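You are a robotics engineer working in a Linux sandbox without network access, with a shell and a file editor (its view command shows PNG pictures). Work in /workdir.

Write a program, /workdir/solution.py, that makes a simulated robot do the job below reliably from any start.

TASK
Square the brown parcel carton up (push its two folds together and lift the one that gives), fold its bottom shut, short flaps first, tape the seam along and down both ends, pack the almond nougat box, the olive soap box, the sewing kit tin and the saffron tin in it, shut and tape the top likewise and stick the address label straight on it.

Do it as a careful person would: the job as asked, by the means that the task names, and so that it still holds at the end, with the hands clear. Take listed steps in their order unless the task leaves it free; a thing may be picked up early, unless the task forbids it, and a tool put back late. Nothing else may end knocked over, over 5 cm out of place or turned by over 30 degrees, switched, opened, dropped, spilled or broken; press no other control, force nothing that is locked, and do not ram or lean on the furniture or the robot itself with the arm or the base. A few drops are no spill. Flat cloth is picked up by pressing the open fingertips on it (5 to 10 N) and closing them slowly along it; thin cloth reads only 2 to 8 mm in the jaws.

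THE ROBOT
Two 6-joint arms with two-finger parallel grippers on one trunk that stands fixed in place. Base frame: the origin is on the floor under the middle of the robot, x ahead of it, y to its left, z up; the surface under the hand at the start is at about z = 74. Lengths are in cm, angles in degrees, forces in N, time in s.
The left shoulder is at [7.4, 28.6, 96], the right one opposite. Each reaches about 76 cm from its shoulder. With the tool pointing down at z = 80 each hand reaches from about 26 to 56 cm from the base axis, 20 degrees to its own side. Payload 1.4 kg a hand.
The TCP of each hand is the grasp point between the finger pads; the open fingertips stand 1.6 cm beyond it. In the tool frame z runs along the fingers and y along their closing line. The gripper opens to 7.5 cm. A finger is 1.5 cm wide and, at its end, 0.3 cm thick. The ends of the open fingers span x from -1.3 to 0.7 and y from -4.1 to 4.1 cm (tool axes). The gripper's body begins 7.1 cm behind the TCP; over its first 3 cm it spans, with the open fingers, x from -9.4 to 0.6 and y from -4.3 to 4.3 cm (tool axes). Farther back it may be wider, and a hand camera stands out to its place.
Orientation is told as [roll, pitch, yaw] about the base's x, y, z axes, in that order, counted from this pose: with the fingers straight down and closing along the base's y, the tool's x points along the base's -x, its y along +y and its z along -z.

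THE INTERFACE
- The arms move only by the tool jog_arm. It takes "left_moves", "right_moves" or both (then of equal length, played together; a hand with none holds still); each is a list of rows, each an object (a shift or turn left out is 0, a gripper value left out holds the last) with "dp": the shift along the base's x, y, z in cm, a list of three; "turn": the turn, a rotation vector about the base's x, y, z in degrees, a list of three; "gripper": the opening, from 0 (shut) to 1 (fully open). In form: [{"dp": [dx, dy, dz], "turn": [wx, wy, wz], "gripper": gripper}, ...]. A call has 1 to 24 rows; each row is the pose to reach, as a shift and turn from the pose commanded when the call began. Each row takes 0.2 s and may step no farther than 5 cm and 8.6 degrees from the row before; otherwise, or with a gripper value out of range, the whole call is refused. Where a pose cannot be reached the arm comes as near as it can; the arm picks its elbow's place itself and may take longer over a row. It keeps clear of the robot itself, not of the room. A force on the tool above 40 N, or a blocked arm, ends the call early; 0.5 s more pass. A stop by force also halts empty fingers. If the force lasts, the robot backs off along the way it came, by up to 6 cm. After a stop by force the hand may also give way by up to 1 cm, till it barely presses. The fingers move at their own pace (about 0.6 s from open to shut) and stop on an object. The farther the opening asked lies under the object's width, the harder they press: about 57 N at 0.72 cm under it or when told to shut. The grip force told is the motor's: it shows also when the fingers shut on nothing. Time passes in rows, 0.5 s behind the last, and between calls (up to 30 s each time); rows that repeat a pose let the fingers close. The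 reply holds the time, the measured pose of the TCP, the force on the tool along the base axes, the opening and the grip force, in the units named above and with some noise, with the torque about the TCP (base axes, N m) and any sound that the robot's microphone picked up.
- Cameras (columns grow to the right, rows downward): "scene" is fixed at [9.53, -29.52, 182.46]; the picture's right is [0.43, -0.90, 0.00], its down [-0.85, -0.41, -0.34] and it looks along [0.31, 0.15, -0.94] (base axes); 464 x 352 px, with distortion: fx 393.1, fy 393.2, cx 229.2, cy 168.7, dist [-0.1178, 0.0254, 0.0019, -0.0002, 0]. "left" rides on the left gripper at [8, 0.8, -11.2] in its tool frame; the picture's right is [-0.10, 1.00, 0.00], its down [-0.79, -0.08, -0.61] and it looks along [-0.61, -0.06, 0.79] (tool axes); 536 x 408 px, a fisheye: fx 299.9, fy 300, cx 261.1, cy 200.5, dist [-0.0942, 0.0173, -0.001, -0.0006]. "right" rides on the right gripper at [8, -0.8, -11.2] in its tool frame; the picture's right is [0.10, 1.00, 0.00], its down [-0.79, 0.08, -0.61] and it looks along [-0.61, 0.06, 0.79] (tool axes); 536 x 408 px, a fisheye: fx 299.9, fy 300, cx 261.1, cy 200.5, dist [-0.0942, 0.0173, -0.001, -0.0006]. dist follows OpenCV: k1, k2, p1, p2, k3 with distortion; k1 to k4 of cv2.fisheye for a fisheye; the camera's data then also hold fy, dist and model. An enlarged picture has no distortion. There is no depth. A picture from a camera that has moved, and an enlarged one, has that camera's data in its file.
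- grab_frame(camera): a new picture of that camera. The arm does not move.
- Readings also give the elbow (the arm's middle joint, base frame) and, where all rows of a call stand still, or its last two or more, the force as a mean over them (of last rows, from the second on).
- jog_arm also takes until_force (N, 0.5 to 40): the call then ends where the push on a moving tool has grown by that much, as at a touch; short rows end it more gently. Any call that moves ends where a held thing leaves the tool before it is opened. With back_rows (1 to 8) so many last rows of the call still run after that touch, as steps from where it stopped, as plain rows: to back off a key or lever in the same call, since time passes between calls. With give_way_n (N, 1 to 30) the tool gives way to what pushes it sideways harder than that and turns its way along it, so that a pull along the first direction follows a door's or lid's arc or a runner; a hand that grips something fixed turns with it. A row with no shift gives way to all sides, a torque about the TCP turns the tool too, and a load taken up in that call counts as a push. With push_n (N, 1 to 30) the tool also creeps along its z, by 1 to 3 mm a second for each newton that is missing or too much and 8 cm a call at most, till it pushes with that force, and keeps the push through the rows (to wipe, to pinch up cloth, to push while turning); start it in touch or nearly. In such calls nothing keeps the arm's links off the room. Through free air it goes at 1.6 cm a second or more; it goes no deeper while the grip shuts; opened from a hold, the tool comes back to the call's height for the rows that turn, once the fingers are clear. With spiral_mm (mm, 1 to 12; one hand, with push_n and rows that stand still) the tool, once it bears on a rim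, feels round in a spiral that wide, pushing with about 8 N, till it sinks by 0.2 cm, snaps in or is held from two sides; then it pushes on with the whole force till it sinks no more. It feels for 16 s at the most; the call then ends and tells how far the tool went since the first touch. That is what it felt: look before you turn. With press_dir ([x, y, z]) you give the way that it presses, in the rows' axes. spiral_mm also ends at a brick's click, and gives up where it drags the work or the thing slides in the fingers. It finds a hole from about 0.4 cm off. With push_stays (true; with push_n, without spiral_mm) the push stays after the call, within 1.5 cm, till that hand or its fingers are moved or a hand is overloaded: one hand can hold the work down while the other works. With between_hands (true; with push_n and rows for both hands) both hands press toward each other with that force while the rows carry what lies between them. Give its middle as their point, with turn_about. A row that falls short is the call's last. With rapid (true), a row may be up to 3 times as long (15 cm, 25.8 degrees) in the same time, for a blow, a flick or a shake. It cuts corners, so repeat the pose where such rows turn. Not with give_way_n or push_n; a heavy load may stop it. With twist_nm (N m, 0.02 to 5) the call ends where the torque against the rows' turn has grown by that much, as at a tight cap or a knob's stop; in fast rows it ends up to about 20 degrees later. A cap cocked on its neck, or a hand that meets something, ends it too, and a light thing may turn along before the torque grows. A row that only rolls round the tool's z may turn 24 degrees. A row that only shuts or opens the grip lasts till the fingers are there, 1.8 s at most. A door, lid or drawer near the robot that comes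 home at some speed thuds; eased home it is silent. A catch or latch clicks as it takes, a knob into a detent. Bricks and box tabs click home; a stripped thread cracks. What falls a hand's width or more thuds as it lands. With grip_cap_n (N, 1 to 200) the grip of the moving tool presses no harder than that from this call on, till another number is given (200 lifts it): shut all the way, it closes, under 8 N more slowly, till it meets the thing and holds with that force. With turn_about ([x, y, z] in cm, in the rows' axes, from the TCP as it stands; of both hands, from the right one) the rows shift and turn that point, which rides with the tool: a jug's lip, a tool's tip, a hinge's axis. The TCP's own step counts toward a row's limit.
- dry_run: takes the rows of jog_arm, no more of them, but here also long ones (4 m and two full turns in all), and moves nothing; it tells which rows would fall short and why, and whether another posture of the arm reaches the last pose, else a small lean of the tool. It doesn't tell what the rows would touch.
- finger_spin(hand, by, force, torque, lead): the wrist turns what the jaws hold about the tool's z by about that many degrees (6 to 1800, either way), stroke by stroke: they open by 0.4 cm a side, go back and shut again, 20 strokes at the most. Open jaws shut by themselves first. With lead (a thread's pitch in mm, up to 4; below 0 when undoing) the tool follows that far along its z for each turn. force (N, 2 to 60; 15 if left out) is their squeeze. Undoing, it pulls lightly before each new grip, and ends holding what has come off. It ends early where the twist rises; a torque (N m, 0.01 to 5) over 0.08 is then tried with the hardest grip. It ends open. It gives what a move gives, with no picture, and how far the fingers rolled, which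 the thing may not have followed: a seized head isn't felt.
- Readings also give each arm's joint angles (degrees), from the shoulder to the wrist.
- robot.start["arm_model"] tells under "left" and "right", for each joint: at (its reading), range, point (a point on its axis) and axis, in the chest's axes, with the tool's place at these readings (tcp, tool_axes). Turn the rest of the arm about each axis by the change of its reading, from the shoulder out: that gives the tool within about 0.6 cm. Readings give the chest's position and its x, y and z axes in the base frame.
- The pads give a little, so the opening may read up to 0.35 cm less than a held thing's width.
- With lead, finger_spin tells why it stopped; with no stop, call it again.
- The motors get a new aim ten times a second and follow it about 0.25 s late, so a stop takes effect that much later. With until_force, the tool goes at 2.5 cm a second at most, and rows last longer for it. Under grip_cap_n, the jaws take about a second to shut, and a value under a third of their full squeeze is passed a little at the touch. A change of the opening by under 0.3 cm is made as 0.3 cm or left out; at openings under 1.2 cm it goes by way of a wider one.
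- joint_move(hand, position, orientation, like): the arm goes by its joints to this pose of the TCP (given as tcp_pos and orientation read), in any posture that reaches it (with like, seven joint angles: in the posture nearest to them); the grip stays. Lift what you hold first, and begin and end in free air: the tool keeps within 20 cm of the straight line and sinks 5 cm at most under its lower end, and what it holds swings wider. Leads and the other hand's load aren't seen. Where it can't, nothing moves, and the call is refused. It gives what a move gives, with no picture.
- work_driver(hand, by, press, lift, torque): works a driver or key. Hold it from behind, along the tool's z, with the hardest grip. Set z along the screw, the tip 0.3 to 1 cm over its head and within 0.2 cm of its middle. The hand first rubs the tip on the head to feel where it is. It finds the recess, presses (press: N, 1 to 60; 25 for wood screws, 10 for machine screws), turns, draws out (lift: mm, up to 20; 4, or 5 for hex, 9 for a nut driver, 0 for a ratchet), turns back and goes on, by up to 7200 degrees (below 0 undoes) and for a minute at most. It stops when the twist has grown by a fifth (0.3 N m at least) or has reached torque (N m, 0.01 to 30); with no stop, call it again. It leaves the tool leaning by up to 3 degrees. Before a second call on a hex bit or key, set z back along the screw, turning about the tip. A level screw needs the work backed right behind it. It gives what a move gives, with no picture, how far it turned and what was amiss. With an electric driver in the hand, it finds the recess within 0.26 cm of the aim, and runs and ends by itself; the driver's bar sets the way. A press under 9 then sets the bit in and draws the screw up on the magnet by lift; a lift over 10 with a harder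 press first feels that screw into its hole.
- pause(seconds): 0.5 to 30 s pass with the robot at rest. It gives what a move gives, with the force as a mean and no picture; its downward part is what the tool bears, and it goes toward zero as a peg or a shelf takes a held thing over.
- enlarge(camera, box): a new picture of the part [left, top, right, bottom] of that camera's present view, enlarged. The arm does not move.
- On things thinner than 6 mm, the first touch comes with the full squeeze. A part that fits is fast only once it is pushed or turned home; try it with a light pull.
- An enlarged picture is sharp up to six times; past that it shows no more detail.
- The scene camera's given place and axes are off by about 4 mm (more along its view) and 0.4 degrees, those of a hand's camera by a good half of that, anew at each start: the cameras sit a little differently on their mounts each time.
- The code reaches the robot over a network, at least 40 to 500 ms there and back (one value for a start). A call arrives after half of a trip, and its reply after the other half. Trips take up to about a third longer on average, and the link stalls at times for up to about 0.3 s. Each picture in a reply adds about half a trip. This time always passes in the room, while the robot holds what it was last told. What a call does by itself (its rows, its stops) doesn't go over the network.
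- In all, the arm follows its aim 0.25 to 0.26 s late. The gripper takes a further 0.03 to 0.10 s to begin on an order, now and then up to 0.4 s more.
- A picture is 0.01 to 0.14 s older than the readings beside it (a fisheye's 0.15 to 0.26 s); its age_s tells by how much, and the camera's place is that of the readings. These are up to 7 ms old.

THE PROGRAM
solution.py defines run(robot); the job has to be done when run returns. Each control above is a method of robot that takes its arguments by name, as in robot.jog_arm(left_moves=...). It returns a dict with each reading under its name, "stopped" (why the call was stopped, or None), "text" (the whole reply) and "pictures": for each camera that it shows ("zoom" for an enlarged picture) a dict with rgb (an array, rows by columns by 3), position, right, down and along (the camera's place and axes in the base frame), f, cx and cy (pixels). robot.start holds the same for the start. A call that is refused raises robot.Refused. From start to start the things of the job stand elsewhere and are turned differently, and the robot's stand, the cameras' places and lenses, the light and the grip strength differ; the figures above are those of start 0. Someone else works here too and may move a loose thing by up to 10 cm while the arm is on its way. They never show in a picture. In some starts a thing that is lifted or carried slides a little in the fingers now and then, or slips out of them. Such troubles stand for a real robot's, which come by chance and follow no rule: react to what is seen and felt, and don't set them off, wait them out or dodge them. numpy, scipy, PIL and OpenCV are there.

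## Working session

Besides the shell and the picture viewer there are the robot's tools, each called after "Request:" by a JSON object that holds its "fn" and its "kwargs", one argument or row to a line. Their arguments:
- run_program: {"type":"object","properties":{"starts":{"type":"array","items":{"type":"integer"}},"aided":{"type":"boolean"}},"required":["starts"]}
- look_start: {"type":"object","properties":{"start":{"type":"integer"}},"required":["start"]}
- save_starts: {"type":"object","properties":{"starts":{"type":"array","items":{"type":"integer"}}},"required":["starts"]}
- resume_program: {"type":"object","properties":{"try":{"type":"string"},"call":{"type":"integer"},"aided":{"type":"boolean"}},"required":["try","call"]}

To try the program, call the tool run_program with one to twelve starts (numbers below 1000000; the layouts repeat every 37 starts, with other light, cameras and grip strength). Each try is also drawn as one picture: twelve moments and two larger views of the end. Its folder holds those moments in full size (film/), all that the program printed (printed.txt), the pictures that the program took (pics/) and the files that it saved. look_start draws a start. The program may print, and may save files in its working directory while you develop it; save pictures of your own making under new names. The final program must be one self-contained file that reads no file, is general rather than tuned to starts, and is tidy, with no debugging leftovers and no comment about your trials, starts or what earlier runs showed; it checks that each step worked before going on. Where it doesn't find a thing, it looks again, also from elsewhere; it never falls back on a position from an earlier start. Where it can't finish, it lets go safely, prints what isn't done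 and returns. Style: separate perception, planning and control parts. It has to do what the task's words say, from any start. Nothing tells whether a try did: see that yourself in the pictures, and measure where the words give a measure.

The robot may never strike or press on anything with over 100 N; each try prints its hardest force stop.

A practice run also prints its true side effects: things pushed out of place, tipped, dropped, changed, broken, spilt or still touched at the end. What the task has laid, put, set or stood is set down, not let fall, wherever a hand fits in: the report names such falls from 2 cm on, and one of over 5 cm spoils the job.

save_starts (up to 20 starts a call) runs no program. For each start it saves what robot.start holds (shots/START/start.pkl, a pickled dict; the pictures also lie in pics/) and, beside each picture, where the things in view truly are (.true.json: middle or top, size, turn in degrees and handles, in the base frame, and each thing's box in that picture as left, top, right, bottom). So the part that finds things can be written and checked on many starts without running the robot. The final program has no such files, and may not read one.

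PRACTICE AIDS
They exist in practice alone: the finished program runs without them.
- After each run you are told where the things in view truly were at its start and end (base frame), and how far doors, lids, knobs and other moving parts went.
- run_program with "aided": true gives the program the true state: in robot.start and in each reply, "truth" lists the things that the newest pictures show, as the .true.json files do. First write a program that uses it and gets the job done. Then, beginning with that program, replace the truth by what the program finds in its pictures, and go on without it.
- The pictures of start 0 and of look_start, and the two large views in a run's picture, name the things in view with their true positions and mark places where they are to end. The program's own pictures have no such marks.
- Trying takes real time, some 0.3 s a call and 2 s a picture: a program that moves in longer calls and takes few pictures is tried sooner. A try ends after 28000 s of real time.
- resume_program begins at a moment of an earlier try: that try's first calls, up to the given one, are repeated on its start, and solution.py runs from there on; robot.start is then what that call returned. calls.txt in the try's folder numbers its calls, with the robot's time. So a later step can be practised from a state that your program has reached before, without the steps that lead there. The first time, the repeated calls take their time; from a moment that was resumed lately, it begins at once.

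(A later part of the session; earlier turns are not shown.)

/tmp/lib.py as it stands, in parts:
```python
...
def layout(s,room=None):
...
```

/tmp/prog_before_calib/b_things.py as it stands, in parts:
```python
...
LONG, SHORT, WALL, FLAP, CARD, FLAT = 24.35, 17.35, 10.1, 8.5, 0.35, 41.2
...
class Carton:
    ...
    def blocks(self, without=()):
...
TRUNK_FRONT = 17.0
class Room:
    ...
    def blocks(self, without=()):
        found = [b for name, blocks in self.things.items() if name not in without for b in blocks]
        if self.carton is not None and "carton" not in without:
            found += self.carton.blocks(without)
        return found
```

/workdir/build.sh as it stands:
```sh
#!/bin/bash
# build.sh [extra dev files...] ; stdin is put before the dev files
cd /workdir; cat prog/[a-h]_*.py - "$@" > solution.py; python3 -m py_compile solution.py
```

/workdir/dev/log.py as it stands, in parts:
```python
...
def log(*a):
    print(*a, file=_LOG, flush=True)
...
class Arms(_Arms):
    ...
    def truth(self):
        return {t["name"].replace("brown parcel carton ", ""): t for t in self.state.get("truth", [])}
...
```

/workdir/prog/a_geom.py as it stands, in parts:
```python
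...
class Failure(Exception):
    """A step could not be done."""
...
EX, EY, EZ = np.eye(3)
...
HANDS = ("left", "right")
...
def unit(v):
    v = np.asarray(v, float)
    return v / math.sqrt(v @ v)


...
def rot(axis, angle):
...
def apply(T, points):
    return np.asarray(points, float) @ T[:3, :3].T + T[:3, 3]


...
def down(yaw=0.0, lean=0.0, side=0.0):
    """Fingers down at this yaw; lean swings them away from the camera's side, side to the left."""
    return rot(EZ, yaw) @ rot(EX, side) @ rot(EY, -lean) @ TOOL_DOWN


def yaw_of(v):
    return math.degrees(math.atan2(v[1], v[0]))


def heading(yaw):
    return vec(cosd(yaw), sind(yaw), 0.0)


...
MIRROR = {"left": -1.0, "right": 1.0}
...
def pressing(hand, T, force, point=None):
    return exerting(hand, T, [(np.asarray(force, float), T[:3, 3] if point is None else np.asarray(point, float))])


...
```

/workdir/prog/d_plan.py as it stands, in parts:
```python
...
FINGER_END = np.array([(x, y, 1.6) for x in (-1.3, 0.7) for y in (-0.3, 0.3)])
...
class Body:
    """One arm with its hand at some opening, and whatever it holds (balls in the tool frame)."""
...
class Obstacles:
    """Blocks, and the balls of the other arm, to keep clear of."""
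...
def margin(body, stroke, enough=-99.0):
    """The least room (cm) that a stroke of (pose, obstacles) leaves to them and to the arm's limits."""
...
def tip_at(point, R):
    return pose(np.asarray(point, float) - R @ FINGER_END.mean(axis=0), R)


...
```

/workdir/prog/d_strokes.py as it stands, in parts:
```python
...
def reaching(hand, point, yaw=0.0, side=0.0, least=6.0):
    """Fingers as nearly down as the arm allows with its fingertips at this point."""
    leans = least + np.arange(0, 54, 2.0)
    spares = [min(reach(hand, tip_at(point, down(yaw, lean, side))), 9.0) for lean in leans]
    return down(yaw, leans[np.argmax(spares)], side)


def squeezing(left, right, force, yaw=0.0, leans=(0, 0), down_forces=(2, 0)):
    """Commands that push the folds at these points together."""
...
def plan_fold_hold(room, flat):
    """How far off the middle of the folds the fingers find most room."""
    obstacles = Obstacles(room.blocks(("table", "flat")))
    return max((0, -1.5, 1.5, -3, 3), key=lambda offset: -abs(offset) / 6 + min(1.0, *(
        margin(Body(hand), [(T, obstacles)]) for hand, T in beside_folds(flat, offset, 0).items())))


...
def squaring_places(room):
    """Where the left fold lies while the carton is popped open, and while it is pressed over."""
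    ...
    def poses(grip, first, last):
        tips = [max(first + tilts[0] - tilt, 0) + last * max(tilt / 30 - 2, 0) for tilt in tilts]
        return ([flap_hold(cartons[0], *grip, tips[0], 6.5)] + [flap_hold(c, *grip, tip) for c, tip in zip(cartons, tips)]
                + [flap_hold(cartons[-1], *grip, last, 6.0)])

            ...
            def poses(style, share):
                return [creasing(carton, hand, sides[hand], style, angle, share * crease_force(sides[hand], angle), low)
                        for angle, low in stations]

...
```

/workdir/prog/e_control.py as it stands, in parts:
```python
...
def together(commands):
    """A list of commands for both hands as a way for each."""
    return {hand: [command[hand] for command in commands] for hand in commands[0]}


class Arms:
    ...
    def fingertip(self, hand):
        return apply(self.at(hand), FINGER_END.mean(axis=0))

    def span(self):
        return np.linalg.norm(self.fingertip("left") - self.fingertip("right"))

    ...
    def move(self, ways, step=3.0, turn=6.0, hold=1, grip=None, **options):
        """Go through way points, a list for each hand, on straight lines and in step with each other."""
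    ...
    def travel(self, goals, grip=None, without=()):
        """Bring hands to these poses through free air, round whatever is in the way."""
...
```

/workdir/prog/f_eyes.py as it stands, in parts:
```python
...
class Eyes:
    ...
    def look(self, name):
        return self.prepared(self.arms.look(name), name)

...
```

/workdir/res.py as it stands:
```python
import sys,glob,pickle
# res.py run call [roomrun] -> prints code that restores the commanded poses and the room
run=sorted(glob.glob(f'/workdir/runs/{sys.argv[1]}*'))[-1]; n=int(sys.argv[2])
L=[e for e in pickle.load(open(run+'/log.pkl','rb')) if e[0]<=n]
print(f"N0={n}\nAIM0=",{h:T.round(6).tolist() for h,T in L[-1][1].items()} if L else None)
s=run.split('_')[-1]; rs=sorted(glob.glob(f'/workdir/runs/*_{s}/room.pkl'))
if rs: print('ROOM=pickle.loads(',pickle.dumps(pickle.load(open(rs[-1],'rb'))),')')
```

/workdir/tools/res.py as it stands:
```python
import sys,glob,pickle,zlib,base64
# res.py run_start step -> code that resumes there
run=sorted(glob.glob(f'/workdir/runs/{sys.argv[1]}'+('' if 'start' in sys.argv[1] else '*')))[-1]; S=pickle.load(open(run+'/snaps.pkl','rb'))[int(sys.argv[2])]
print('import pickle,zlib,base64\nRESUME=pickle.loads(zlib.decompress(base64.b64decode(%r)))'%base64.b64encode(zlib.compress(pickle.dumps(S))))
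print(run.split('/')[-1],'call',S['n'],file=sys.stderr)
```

View /workdir/runs/138_start41/film.png

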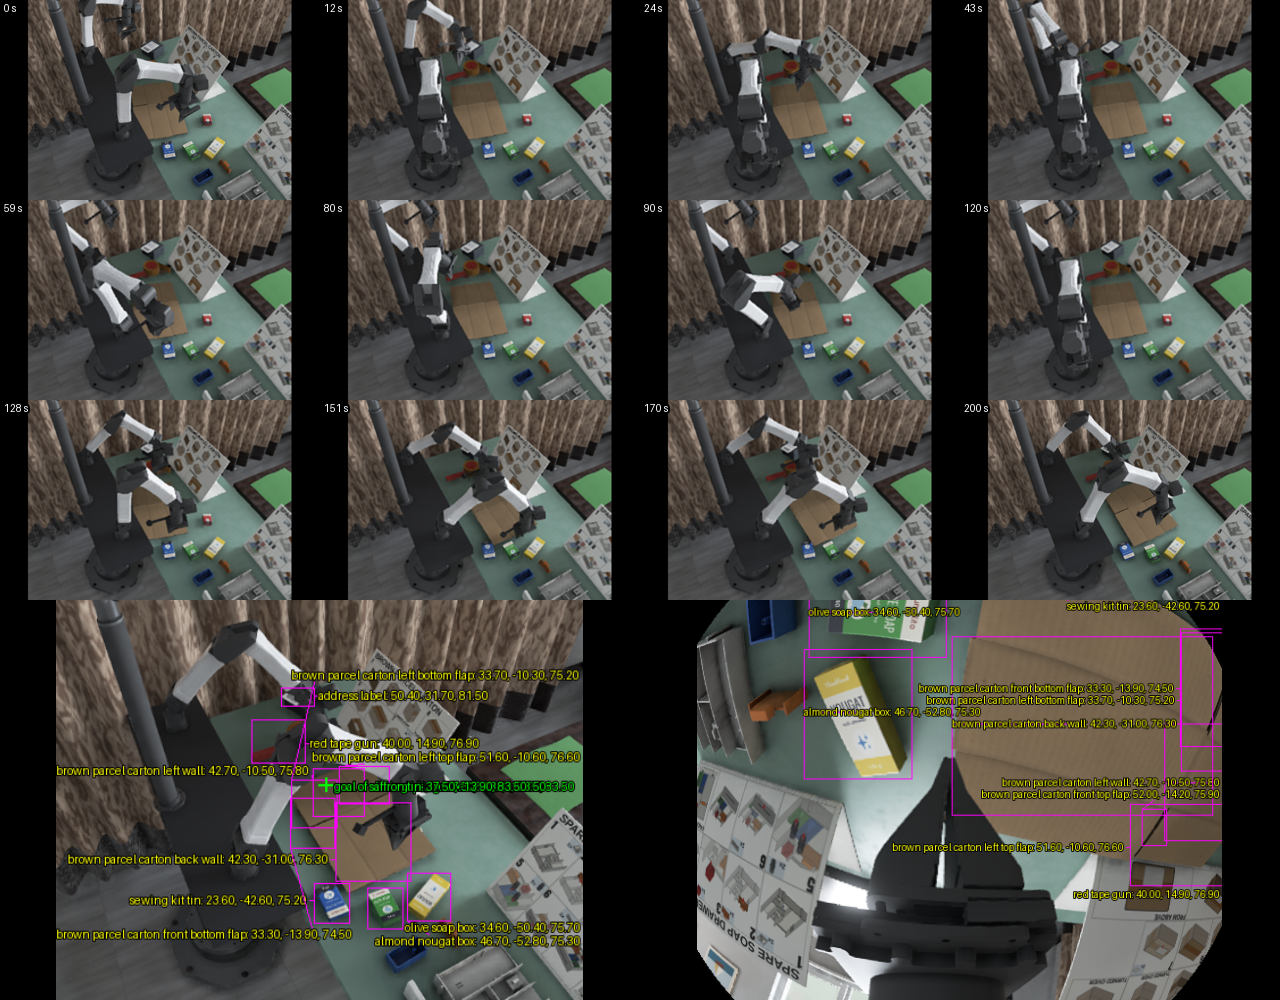

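```bash
cd /workdir; cat /tmp/ws.py; cat tools/lib.py
```

```text
exec(open('/workdir/tools/lib.py').read())
import time
for s in map(int,sys.argv[1:]):
    room=layout(s); room.take('flat'); out=f'{s} e{room.near_edge:.0f} gun{np.round(room.poses["gun"][:2,3]).astype(int)}'
    for lower in (0,90):
        t0=time.time(); p=work_spot(room,lower); dt=time.time()-t0; sp=np.array(list(Workplace(room,lower).spares(p)))
        room.carton=Carton(p,90,lower); room.take('gun')
        seam,edge=plan_taping(room,room.carton,UPRIGHT_GRIP)
        sw=gun_sweep(room.carton,UPRIGHT_GRIP,LAST_LEG); g=[arms_gap(sw,Body('right').at(edge_hold(room.carton,*edge,f))) for f in (0,12)]
        room.put('gun',room.poses['gun']); room.carton=None
        out+=f' | {p[:3].astype(int)} stand {sp[0]:.1f} m {sp[1:15:2].min():.1f}@{sp[1:15:2].argmin()} r {sp[2:15:2].min():.1f} arm {sp[-1]:.1f} ({g[0]:.1f} {g[1]:.1f} a{edge[0]}) {dt:.0f}s'
    print(out)
import pickle,json,glob,sys,os
for f in ('a_geom','b_things','c_see','d_plan','d_strokes','e_control','f_eyes','g_job'):
    if os.path.exists(f'/workdir/prog/{f}.py'): exec(compile(open(f'/workdir/prog/{f}.py').read(),f'/workdir/prog/{f}.py','exec'))
np.set_printoptions(suppress=True, linewidth=200, precision=2)
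def truth1(s,pat='*'):
    T={}
    for f in sorted(glob.glob(f'/workdir/shots/{s}/pics/{pat}.true.json')):
        d=json.load(open(f)); d=d if isinstance(d,list) else d.get('things',d)
        T.update({t['name'].replace('brown parcel carton ',''):t for t in d})
    return T
def truth(s):
    T={}
    if s%37==3: T['red tape gun']=dict(centre=[55.,32.5,76.9],yaw=0.)
    for k in range(s%37,200,37): T.update(truth1(k))
    T.update(truth1(s))
    return T
def start_of(s): return pickle.load(open(f'/workdir/shots/{s}/start.pkl','rb'))
def scene_of(s): return Camera(start_of(s)['pictures']['scene'])
BOUNDS={22:(17,47,57,14),10:(21,58,64.7,17),15:(19,48,60,14),35:(30,63,75,27)}
def bounds(s): return BOUNDS.get(s%37) or pickle.load(open(f'/workdir/prog/bounds/b{s%37}.pkl','rb'))
def layout(s,room=None):
    T=truth(s); room=room or Room(); room.near_edge,left,foot,end=bounds(s)
    g=T['red tape gun']; l=T['address label']; c=T['inside']; yaw=c['yaw']+90
    room.put('flat',level(*(np.r_[c['top'][:2],74]+4.5*heading(yaw)-8.5*heading(yaw+90)),yaw))
    room.put('gun',level(*g['centre'],g['yaw'])); room.put('label',level(*l['centre'],l['yaw']+90))
    room.things.update(wall=[span((-40,left+.5,60),(120,90,170))],leaflet=leaflet_blocks(foot,end))
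    room.things['rest']=[block(level(*t['centre'],t['yaw']),t['size']) for k,t in T.items() if 'size' in t and 'centre' in t and t['centre'][1]<-20 and k not in GOODS and 'leaflet' not in k and t['centre'][2]<85]
    for k in GOODS: room.put(k,level(*T[k]['centre'],T[k]['yaw']))
    return room
def why(body,q,room,without=(),balls=None):
    lim=np.minimum(q-JOINT_LOW,JOINT_HIGH-q); B=body.at_joints(q); T=arm_frames(body.hand,q)[-1]; out=[]
    items=[(k,b) for k,bs in room.things.items() if k not in without for b in bs]+([(f'c{i}',b) for i,b in enumerate(room.carton.blocks(without))] if room.carton is not None and 'carton' not in without else [])
    g,k,b=min(((Obstacles([b]).gap(B),k,b) for k,b in items),key=lambda e:e[0]); o=Obstacles([b]); i=np.argmin([o.gap(B[i:i+1]) for i in range(len(B))])
    return f'{g:.1f} {k}{np.round(apply(inv(T),B[i,:3])).astype(int).tolist()}'.replace(', ',',')
```

```bash
cd /workdir; export OMP_NUM_THREADS=1 OPENBLAS_NUM_THREADS=1; sed -n 1,219p prog/a_geom.py | grep -n "FINGER\|def tip_at\|def touching\|def pressing\|def exerting\|def down" ; grep -n -A14 "^FINGER_END" prog/*.py | head -60; grep -n -A8 "^def tip_at\|^def touching\|^def pressing\|^def finger_balls" prog/*.py | cut -d- -f3- | head -70
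```

```text
106:def down(yaw=0.0, lean=0.0, side=0.0):
202:def exerting(hand, T, loads):
212:def pressing(hand, T, force, point=None):
prog/d_plan.py:7:FINGER_END = np.array([(x, y, 1.6) for x in (-1.3, 0.7) for y in (-0.3, 0.3)])
prog/d_plan.py-8-FINGER = ((1.6, -1.3, 0.2), (0.0, -1.8, 0.6), (-1.5, -2.5, 1.2), (-3.5, -4.5, 1.8), (-5.5, -7.3, 2.4))  # z, x, thickness
prog/d_plan.py-9-HAND_BODY = np.array(
prog/d_plan.py-10-    [(x, y, -8.6, 1.5) for x in (-7.9, -4.4, -0.9) for y in (-2.8, 0, 2.8)]
prog/d_plan.py-11-    + [(x, y, -7.2, 0.1) for x in (-9.3, -7, -4.4, -2, 0.5) for y in (-4.2, 4.2)]
prog/d_plan.py-12-    + [(-9.3, y, -7.2, 0.1) for y in (-2, 0, 2)]
prog/d_plan.py-13-    + [(-4.4, 0, -12.5, 3.7), (-4.4, 0, -16.6, 3.7), (1, 0, -12, 1.7), (4, 0, -12, 1.5), (8, 0, -11.7, 2.0)])
prog/d_plan.py-14-WRIST_BODY = np.array([(7.4, 0, 6.5, 3.0), (0, 0, 0, 3.7)] + [(9.8, y, z, 0.5) for y in (-2.4, 2.4) for z in (6.5, 9)])
prog/d_plan.py-15-UPPER_ARM_BODY = np.array([(0, 0, z, 4.2) for z in (0, 7, 14, 20, 26.4)])
prog/d_plan.py-16-FOREARM_BODY = np.array([(x, 0, 6, 3.7) for x in (3, 7, 11, 15, 20, 24.5)])
prog/d_plan.py-17-ELBOW_GUARD = np.array([(3, 0, 5.3, 7.2), (11, 0, 5, 4.6)])  # the robot keeps its other arm this far off
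prog/d_plan.py-18-
prog/d_plan.py-19-
prog/d_plan.py-20-def finger_balls(opening, tips):
prog/d_plan.py-21-    return np.array([(x, side * (opening / 2 + thick), z, 0.1) for z, back, thick in FINGER[0 if tips else 2:]
prog/a_geom.py:212:def pressing(hand, T, force, point=None):
    return exerting(hand, T, [(np.asarray(force, float), T[:3, 3] if point is None else np.asarray(point, float))])


def joint_path(hand, A, B, count=12):
    """Poses from A to B along which every joint turns steadily."""
    qa, qb = joints_for(hand, A)[0], joints_for(hand, B)[0]
    return [arm_frames(hand, qa + (qb - qa) * k / count)[-1] for k in range(1, count)] + [B]

prog/d_plan.py:20:def finger_balls(opening, tips):
    return np.array([(x, side * (opening / 2 + thick), z, 0.1) for z, back, thick in FINGER[0 if tips else 2:]
                     for x in (0.6, back / 2, back) for side in (-1, 1)])


class Body:
    """One arm with its hand at some opening, and whatever it holds (balls in the tool frame)."""

    def __init__(self, hand, opening=0.0, held=None, tips=True):

prog/d_plan.py:100:def touching(point, R, push):
    """TCP pose with the foremost corner of the shut fingertips, along push, at this point."""
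    ahead = FINGER_END @ (R.T @ np.asarray(push, float))
    weight = np.exp(6 * (ahead - ahead.max()) / np.linalg.norm(push))
    return pose(np.asarray(point, float) - R @ (weight @ FINGER_END / weight.sum()), R)


prog/d_plan.py:107:def tip_at(point, R):
    return pose(np.asarray(point, float) - R @ FINGER_END.mean(axis=0), R)


def pushing(hand, point, R, push, force):
    """Command that has the shut fingertips push along push with this force at this point."""
    return pressing(hand, touching(point, R, push), force * unit(push), point)
```

```bash
cd /workdir; export OMP_NUM_THREADS=1 OPENBLAS_NUM_THREADS=1
cat > dev/pop2.py <<'EOF'

def pop(arms, eyes, place, firmness):
    room = arms.room
    flat = room.poses["flat"]
    offset = plan_fold_hold(room, flat)
    def beside(z):
        left = apply(flat, (offset, FLAT / 2 + 1.3 + GAP / 2, z))
        return squeezing(left, left - (FLAT + 2.6 + GAP / 2) * flat[:3, 1], 0, yaw_of(flat[:3, 0]), (LEAN0, 0), down_forces=(0, 0))
    arms.travel(beside(7), grip=dict(left=GAP, right=0))
    yaw, left, place = yaw_of(flat[:3, 0]), apply(flat, (offset, FLAT / 2, 0)), place + offset * EX
    clear = left + max(TRUNK_FRONT + 2 - apply(flat, (-WALL / 2 - FLAP, -FLAT / 2, 0))[0], 0) * flat[:3, 0]

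    def held(share, force, lift, leans, first=clear):
        turned, at = yaw * (1 - share), first + share * (place - first)
        return squeezing(at, at + FLAT * unit(FLAT * heading(turned - 90) + lift * EZ), force, turned, leans, (2 + DOWN * max(force - 9, 0), 2 * (lift == 0)))

    arms.move(together([beside(-0.7)]), step=1.5)
    slope = 14 + 4 * firmness
    for k, way in enumerate(([held(0, 0, 0, (LEAN0, 0), left + GAP / 2 * flat[:3, 1]), held(0, 9, 0, (LEAN0, 4), left)], [held(0, 9, 0, (LEAN0, 8)), held(0, 9, 3, (LEAN0, slope))],
                [held(share, 9, 7, (LEAN0 + (LEAN1 - LEAN0) * share ** 2, slope)) for share in (0, 0.25, 0.5, 0.75, 1)])):
        arms.move(together(way), step=1.5, turn=4.0, grip=dict(left=0) if k == 2 else None)
        log('span', arms.span(), arms.fingertip('left'), arms.fingertip('right'))
    widest = arms.span() + 0.06 * 9
    for force, leans in RAMP:
        stop = arms.move(together([held(1, force, 7.5, leans)]), step=1.5, turn=4.0)
        width = arms.span() + 0.06 * force
        log('force', force, leans, 'span', round(arms.span(), 1), arms.fingertip('left'), arms.fingertip('right'), stop)
        if stop or arms.span() < 36:
            break
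        if width < widest - 0.6:
            log('POP'); break
        widest = max(widest, width)
    arms.look('scene'); log({k: t.get('now') for k, t in arms.truth().items() if 'wall' in k})
    raise Failure('end of test')
EOF
(python3 tools/res.py 138_start41 1; cat <<'EOF'
LAST=1; GAP=1.5; LEAN0=10; LEAN1=29; DOWN=0.0
RAMP=((12,(29,10)),(14, (29, 6)),(16,(29,2)), (18, (29, -4)), (21, (32, -12)), (24, (37, -15)), (27, (42, -18)), (30, (46, -18)), (33, (48, -18)))
EOF
) | ./build.sh dev/pop2.py dev/log.py
```

```text
138_start41 call 59
```

Request:
{"fn": "resume_program", "kwargs": {
  "try": "138_start41",
  "call": 59,
  "aided": true
}}

```text
start 41: the program ran to its end; ended at 141 s after 11 calls; force stops 1, the hardest at 40 N; side effects: parcel is still touched; parcel right is still touched; picture: runs/139_start41/film.png
truly, at the start (base frame, cm): brown parcel carton middle [34.4, -6.9, 74.2], turned -106.0 degrees; almond nougat box middle [46.7, -52.8, 75.3], turned 112.0 degrees; brown parcel carton inside top [30.1, -5.7, 82.8], turned -106.0 degrees; olive soap box middle [35.0, -48.8, 75.7], turned 1.0 degrees; sewing kit tin middle [24.9, -42.7, 75.2], turned 164.0 degrees; saffron tin middle [53.7, -35.8, 75.2], turned -25.0 degrees; address label middle [50.4, 31.7, 81.5], turned -70.0 degrees; brown parcel carton right wall middle [28.8, -26.6, 74.5], turned to 2.0 degrees (shut 90.0, open 0.0); brown parcel carton back top flap middle [38.8, -25.8, 75.2], turned to 0.0 degrees (shut 90.0, open 0.0); brown parcel carton back wall middle [29.8, -23.2, 75.2], turned to 178.0 degrees (shut 90.0, open 0.0); brown parcel carton right bottom flap middle [20.1, -24.2, 74.5], turned to -0.0 degrees (shut 90.0, open 0.0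); label feeder middle [52.8, 32.6, 77.7], turned -70.0 degrees; brown parcel carton back bottom flap middle [20.7, -20.7, 75.2], turned to 0.0 degrees (shut 90.0, open 0.0); red tape gun middle [40.0, 14.9, 76.9], turned -2.0 degrees; softener insert middle [32.5, -63.6, 75.9], turned -87.0 degrees; liquid detergent gate middle [45.0, -64.0, 76.8], turned -85.0 degrees
truly, at the end (base frame, cm): brown parcel carton middle [42.4, -13.8, 74.3], turned -91.0 degrees; almond nougat box middle [46.7, -52.8, 75.3], turned 112.0 degrees; brown parcel carton inside top [37.9, -13.8, 82.9], turned -91.0 degrees; olive soap box middle [35.0, -48.8, 75.7], turned 1.0 degrees; sewing kit tin middle [24.9, -42.7, 75.2], turned 164.0 degrees; saffron tin middle [53.7, -35.8, 75.2], turned -25.0 degrees; address label middle [50.4, 31.7, 81.5], turned -70.0 degrees; brown parcel carton left wall middle [42.5, -9.3, 78.5], turned to 27.1 degrees (shut 90.0, open 0.0); brown parcel carton right wall middle [42.1, -33.5, 78.0], turned to 27.1 degrees (shut 90.0, open 0.0); brown parcel carton left top flap middle [51.5, -9.4, 78.5], turned to -0.0 degrees (shut 90.0, open 0.0); brown parcel carton right top flap middle [51.1, -33.6, 78.0], turned to -0.0 degrees (shut 90.0, open 0.0); brown parcel carton back wall middle [42.2, -29.0, 82.3], turned to 152.9 degrees (shut 90.0, open 0.0); brown parcel carton back top flap middle [51.5, -29.1, 82.3], turned to -0.0 degrees (shut 90.0, open 0.0); brown parcel carton right bottom flap middle [33.1, -33.3, 78.0], turned to -0.1 degrees (shut 90.0, open 0.0); brown parcel carton left bottom flap middle [33.5, -9.1, 78.5], turned to -0.0 degrees (shut 90.0, open 0.0); brown parcel carton front top flap middle [51.8, -13.9, 74.3], turned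 to 0.7 degrees (shut 90.0, open 0.0)
truly, parts that move: brown parcel carton right wall turns from 90 (shut) to 0 (open) degrees: 2 at the start, 2 to 27.1 on the way, 27.1 at the end; brown parcel carton back top flap turns from 90 (shut) to 0 (open) degrees: 0 at the start, 0 to 0 on the way, -0 at the end; brown parcel carton back wall turns from 90 (shut) to 0 (open) degrees: 178 at the start, 152.9 to 178 on the way, 152.9 at the end; brown parcel carton right bottom flap turns from 90 (shut) to 0 (open) degrees: -0 at the start, -0.1 to -0 on the way, -0.1 at the end; brown parcel carton back bottom flap turns from 90 (shut) to 0 (open) degrees: 0 at the start, 0 to 0 on the way, 0 at the end; brown parcel carton left bottom flap turns from 90 (shut) to 0 (open) degrees: 0 at the start, 0 to 0 on the way, -0 at the end; brown parcel carton left wall turns from 90 (shut) to 0 (open) degrees: 2 at the start, 2 to 27.1 on the way, 27.1 at the end; brown parcel carton front bottom flap turns from 90 (shut) to 0 (open) degrees: 0 at the start, 0 to 0 on the way, 0 at the end
FAILED square the carton up Failure('end of test')
```

```bash
cd /workdir; cat runs/139_start41/log.txt
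```

```text
== 1 square the carton up [59] t121
  STOP 61 square_up/pop stopped in row 7 (right hand): the force on the tool passed its limit at 40 N (the readings are from after the
span 42.05381976356582 [40.88  4.39 74.19] [ 28.94 -35.93  73.88]
span 41.98100049173124 [43.42  3.26 74.08] [ 34.66 -37.71  76.71]
span 40.828933777443154 [45.92 -1.11 74.28] [ 44.43 -41.37  80.91]
force 12 (29, 10) span 40.6 [45.7  -1.53 74.34] [ 44.51 -41.59  81.01] None
force 14 (29, 6) span 40.5 [45.65 -1.79 74.41] [ 44.56 -41.77  81.06] None
force 16 (29, 2) span 40.4 [45.66 -1.89 74.41] [ 44.61 -41.69  81.16] None
force 18 (29, -4) span 39.3 [45.64 -2.35 74.59] [ 44.72 -41.17  80.97] None
POP
{'left wall': 27.1, 'right wall': 27.1, 'back wall': 152.9}
FAILED 69 Failure('end of test') pop:2718 < square_up:2064 < run:2881
```

```bash
cd /workdir; export OMP_NUM_THREADS=1 OPENBLAS_NUM_THREADS=1; cat tools/ed.py; cat > /tmp/seat.py <<'EOF'
exec(open('/workdir/tools/lib.py').read())
def beside(flat,offset,z,GAP,LEAN0):
    left = apply(flat, (offset, FLAT / 2 + 1.3 + GAP / 2, z))
    return squeezing(left, left - (FLAT + 2.6 + GAP / 2) * flat[:3, 1], 0, yaw_of(flat[:3, 0]), (LEAN0, 0), down_forces=(0, 0))
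for s in range(37):
    room=layout(s); flat=room.poses['flat']; O=Obstacles(room.blocks(("table","flat")))
    o=plan_fold_hold(room,flat); out=f'{s} o{o} '
    for g,l in ((0,0),(1.5,10),(1.0,13)):
        out+=' | '+' '.join(f"{margin(Body('left',g),[(beside(flat,off,0,g,l)['left'],O)]):.1f}" for off in (-3,0,3))
    out+=f" right {margin(Body('right',0),[(beside(flat,o,0,0,0)['right'],O)]):.1f} {[p[:2] for p in squaring_places(room)]}"
    print(out)
EOF
python3 /tmp/seat.py
```

```text
def sub(f,a,b):
    f='/workdir/prog/'+f+'.py'
    s=open(f).read(); assert s.count(a)==1,(f,a,s.count(a)); open(f,'w').write(s.replace(a,b))
def between(f,a,b,new):
    f='/workdir/prog/'+f+'.py'
    s=open(f).read(); assert s.count(a)==1,(f,a,s.count(a)); i=s.index(a); j=s.index(b,i+1) if b else len(s); open(f,'w').write(s[:i]+new+s[j:])
0 o0  | 1.4 3.6 3.0 | 0.6 1.2 0.7 | 0.5 1.3 0.8 right 0.9 [array([43., 10.]), array([43., 11.])]
1 o3  | 4.3 3.1 2.8 | 1.8 1.7 0.8 | 2.0 1.6 0.9 right 0.4 [array([43.,  6.]), array([43.,  6.])]
2 o0  | 1.9 1.7 1.6 | 0.8 -0.7 -0.7 | 0.9 -0.5 -0.5 right 5.8 [array([43., 20.]), array([43., 14.])]
3 o0  | 4.8 4.0 2.8 | 2.8 1.7 0.7 | 2.7 1.9 0.8 right 2.9 [array([43., 16.]), array([43., 12.])]
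4 o3  | 2.0 1.8 2.2 | -0.0 -0.0 0.3 | 0.2 0.0 0.2 right 0.6 [array([41., -2.]), array([41., -2.])]
5 o0  | 3.5 3.3 3.0 | 1.2 0.9 0.5 | 1.1 0.8 0.4 right 5.8 [array([43., 15.]), array([43., 12.])]
6 o0  | 2.5 2.0 1.4 | 0.3 -0.3 -0.9 | 0.6 -0.1 -0.8 right 1.4 [array([43.,  6.]), array([43.,  5.])]
7 o0  | 1.9 1.7 1.6 | 0.8 -0.7 -0.7 | 0.9 -0.5 -0.5 right 1.3 [array([43., 11.]), array([43., 11.])]
8 o0  | 1.1 1.1 0.8 | -0.4 -0.0 -0.9 | -0.2 -0.2 -1.0 right 3.5 [array([43.,  2.]), array([43.,  3.])]
9 o1.5  | 2.3 1.8 1.5 | 1.2 -0.6 -0.9 | 1.0 -0.4 -0.7 right 1.2 [array([43.,  3.]), array([43.,  4.])]
10 o0  | 0.1 0.1 0.1 | -0.4 -1.3 -1.3 | -0.2 -1.0 -1.3 right 0.5 [array([43., 16.]), array([43., 12.])]
11 o1.5  | 2.0 2.1 2.0 | -0.3 -0.1 -0.0 | -0.1 0.1 0.2 right 1.7 [array([43.,  0.]), array([43.,  1.])]
12 o0  | 1.5 1.1 0.6 | 0.1 -0.9 -1.1 | 0.0 -1.0 -1.1 right 5.8 [array([43.,  4.]), array([43.,  4.])]
13 o0  | 1.0 0.5 0.1 | -0.4 -1.1 -1.3 | -0.4 -1.2 -1.3 right 0.7 [array([42., 14.]), array([42., 12.])]
14 o0  | 2.4 1.9 1.8 | 0.2 0.3 -0.5 | 0.4 0.3 -0.3 right 2.2 [array([42., 20.]), array([42., 15.])]
15 o0  | 0.9 2.0 1.2 | -0.2 0.5 -0.1 | -0.4 0.4 0.1 right 3.2 [array([43.,  5.]), array([43.,  6.])]
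16 o3  | 3.8 4.5 4.7 | 1.8 2.4 2.6 | 1.7 2.0 2.2 right 0.9 [array([38., 16.]), array([38., 12.])]
17 o0  | 5.3 4.7 4.0 | 2.9 2.2 1.6 | 2.9 2.4 1.8 right 0.9 [array([42.,  4.]), array([42.,  8.])]
18 o0  | 1.9 1.7 1.6 | 0.8 -0.7 -0.7 | 0.9 -0.5 -0.5 right 1.2 [array([43., 14.]), array([43., 12.])]
19 o1.5  | 1.6 1.7 1.6 | -0.7 -0.7 -0.6 | -0.6 -0.4 -0.3 right 1.3 [array([41., 15.]), array([41., 12.])]
20 o0  | 1.6 0.8 0.9 | -0.0 -0.2 -1.0 | -0.2 -0.2 -1.0 right 1.4 [array([42., 16.]), array([42., 12.])]
21 o0  | 2.4 2.0 1.9 | 1.2 0.4 0.2 | 1.2 0.4 0.1 right 1.2 [array([43., 10.]), array([43., 11.])]
22 o0  | 1.2 0.9 0.5 | -0.9 -1.1 -1.2 | -0.9 -1.0 -1.3 right 3.9 [array([41.,  5.]), array([41.,  6.])]
23 o0  | -0.3 -0.4 -0.4 | -0.9 -1.8 -1.8 | -1.0 -1.4 -1.6 right 3.4 [array([43., 13.]), array([43., 12.])]
24 o0  | 0.3 2.8 2.7 | 0.2 0.5 0.4 | 0.2 0.6 0.5 right 1.5 [array([43., 14.]), array([43., 12.])]
25 o0  | 0.2 3.2 4.7 | 0.0 3.0 2.4 | -0.0 3.0 2.4 right 0.5 [array([43.,  8.]), array([43.,  9.])]
26 o1.5  | 0.4 0.5 1.2 | -1.2 -1.4 -0.8 | -1.3 -1.5 -0.6 right 1.7 [array([43.,  5.]), array([43.,  6.])]
27 o0  | 1.9 1.7 1.6 | 0.8 -0.7 -0.7 | 0.9 -0.5 -0.5 right 5.8 [array([43.,  4.]), array([43.,  5.])]
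28 o0  | 4.5 3.7 3.5 | 2.8 1.5 1.2 | 2.9 1.4 1.1 right 1.9 [array([43., 12.]), array([43., 12.])]
29 o3  | 2.7 2.1 1.5 | 0.5 0.3 0.1 | 0.6 0.3 0.1 right 0.5 [array([43., -1.]), array([43.,  0.])]
30 o0  | 1.9 1.7 1.6 | 0.8 -0.7 -0.7 | 0.9 -0.5 -0.5 right 1.7 [array([43., 11.]), array([43., 12.])]
31 o0  | 2.2 2.2 2.3 | 0.1 0.5 0.8 | 0.0 0.7 0.5 right 0.4 [array([43.,  1.]), array([43.,  2.])]
32 o0  | 0.8 0.5 0.5 | -0.0 -0.9 -1.1 | -0.2 -1.0 -1.3 right 2.0 [array([43.,  9.]), array([43., 10.])]
33 o0  | 1.9 1.7 1.6 | 0.8 -0.7 -0.7 | 0.9 -0.5 -0.5 right 1.7 [array([43., 14.]), array([43., 12.])]
34 o-3  | 0.7 0.1 0.1 | -0.0 -0.9 -1.3 | -0.2 -1.0 -1.3 right 1.9 [array([43.,  9.]), array([43., 11.])]
35 o0  | 5.0 4.1 2.4 | 2.7 3.4 3.1 | 2.7 3.0 2.6 right -0.3 [array([43., 18.]), array([43., 12.])]
36 o1.5  | -1.6 0.6 3.1 | -1.8 -0.8 1.0 | -2.0 -0.9 1.1 right 1.1 [array([43., -1.]), array([43., -1.])]
```

```bash
cd /workdir; export OMP_NUM_THREADS=1 OPENBLAS_NUM_THREADS=1; grep -n -A6 "^def down" prog/a_geom.py
cat > dev/pop3.py <<'EOF'

def squeezing(left, right, force, yaw=0.0, leans=(0, 0), down_forces=(2, 0)):
    way, commands = unit(right - left), {}
    for hand, fold, lean, bearing, (least, twist) in zip(HANDS, (left, right), leans, down_forces, ((LEAST, TWIST), (6, 0))):
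        point = fold + 0.4 * MIRROR[hand] * way
        T = tip_at(point, reaching(hand, point, yaw, MIRROR[hand] * lean, least) @ rot(EZ, twist))
        commands[hand] = pressing(hand, T, -MIRROR[hand] * force * way - bearing * EZ, point)
    return commands
EOF
sed -i 's/    arms.move(together(\[beside(-0.7)\]), step=1.5)/    arms.move(together([beside(z) for z in (1.5, 0.7, 0, -0.7)]), step=1.5)/' dev/pop2.py
(python3 tools/res.py 138_start41 1; cat <<'EOF'
LAST=1; GAP=0; LEAN0=0; LEAN1=29; DOWN=0.0; LEAST=10; TWIST=12
RAMP=((12,(29,10)),(14, (29, 6)),(16,(29,2)), (18, (29, -4)), (21, (32, -12)), (24, (37, -15)), (27, (42, -18)), (30, (46, -18)), (33, (48, -18)))
EOF
) | ./build.sh dev/pop2.py dev/pop3.py dev/log.py
python3 - <<'EOF'
exec(open('/workdir/tools/lib.py').read())
for side in (0,-29):
    R=down(0,10,side)@rot(EZ,12); print(side, FINGER_END@R.T)
EOF
```

```text
106:def down(yaw=0.0, lean=0.0, side=0.0):
107-    """Fingers down at this yaw; lean swings them away from the camera's side, side to the left."""
108-    return rot(EZ, yaw) @ rot(EX, side) @ rot(EY, -lean) @ TOOL_DOWN
109-
110-
111-def yaw_of(v):
112-    return math.degrees(math.atan2(v[1], v[0]))
0 [[ 1.47 -0.56 -1.37]
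 [ 1.59  0.02 -1.34]
 [-0.46 -0.15 -1.71]
 [-0.34  0.44 -1.68]]
-29 [[ 1.47 -1.16 -0.92]
 [ 1.59 -0.63 -1.19]
 [-0.46 -0.96 -1.42]
 [-0.34 -0.43 -1.69]]138_start41 call 59
```

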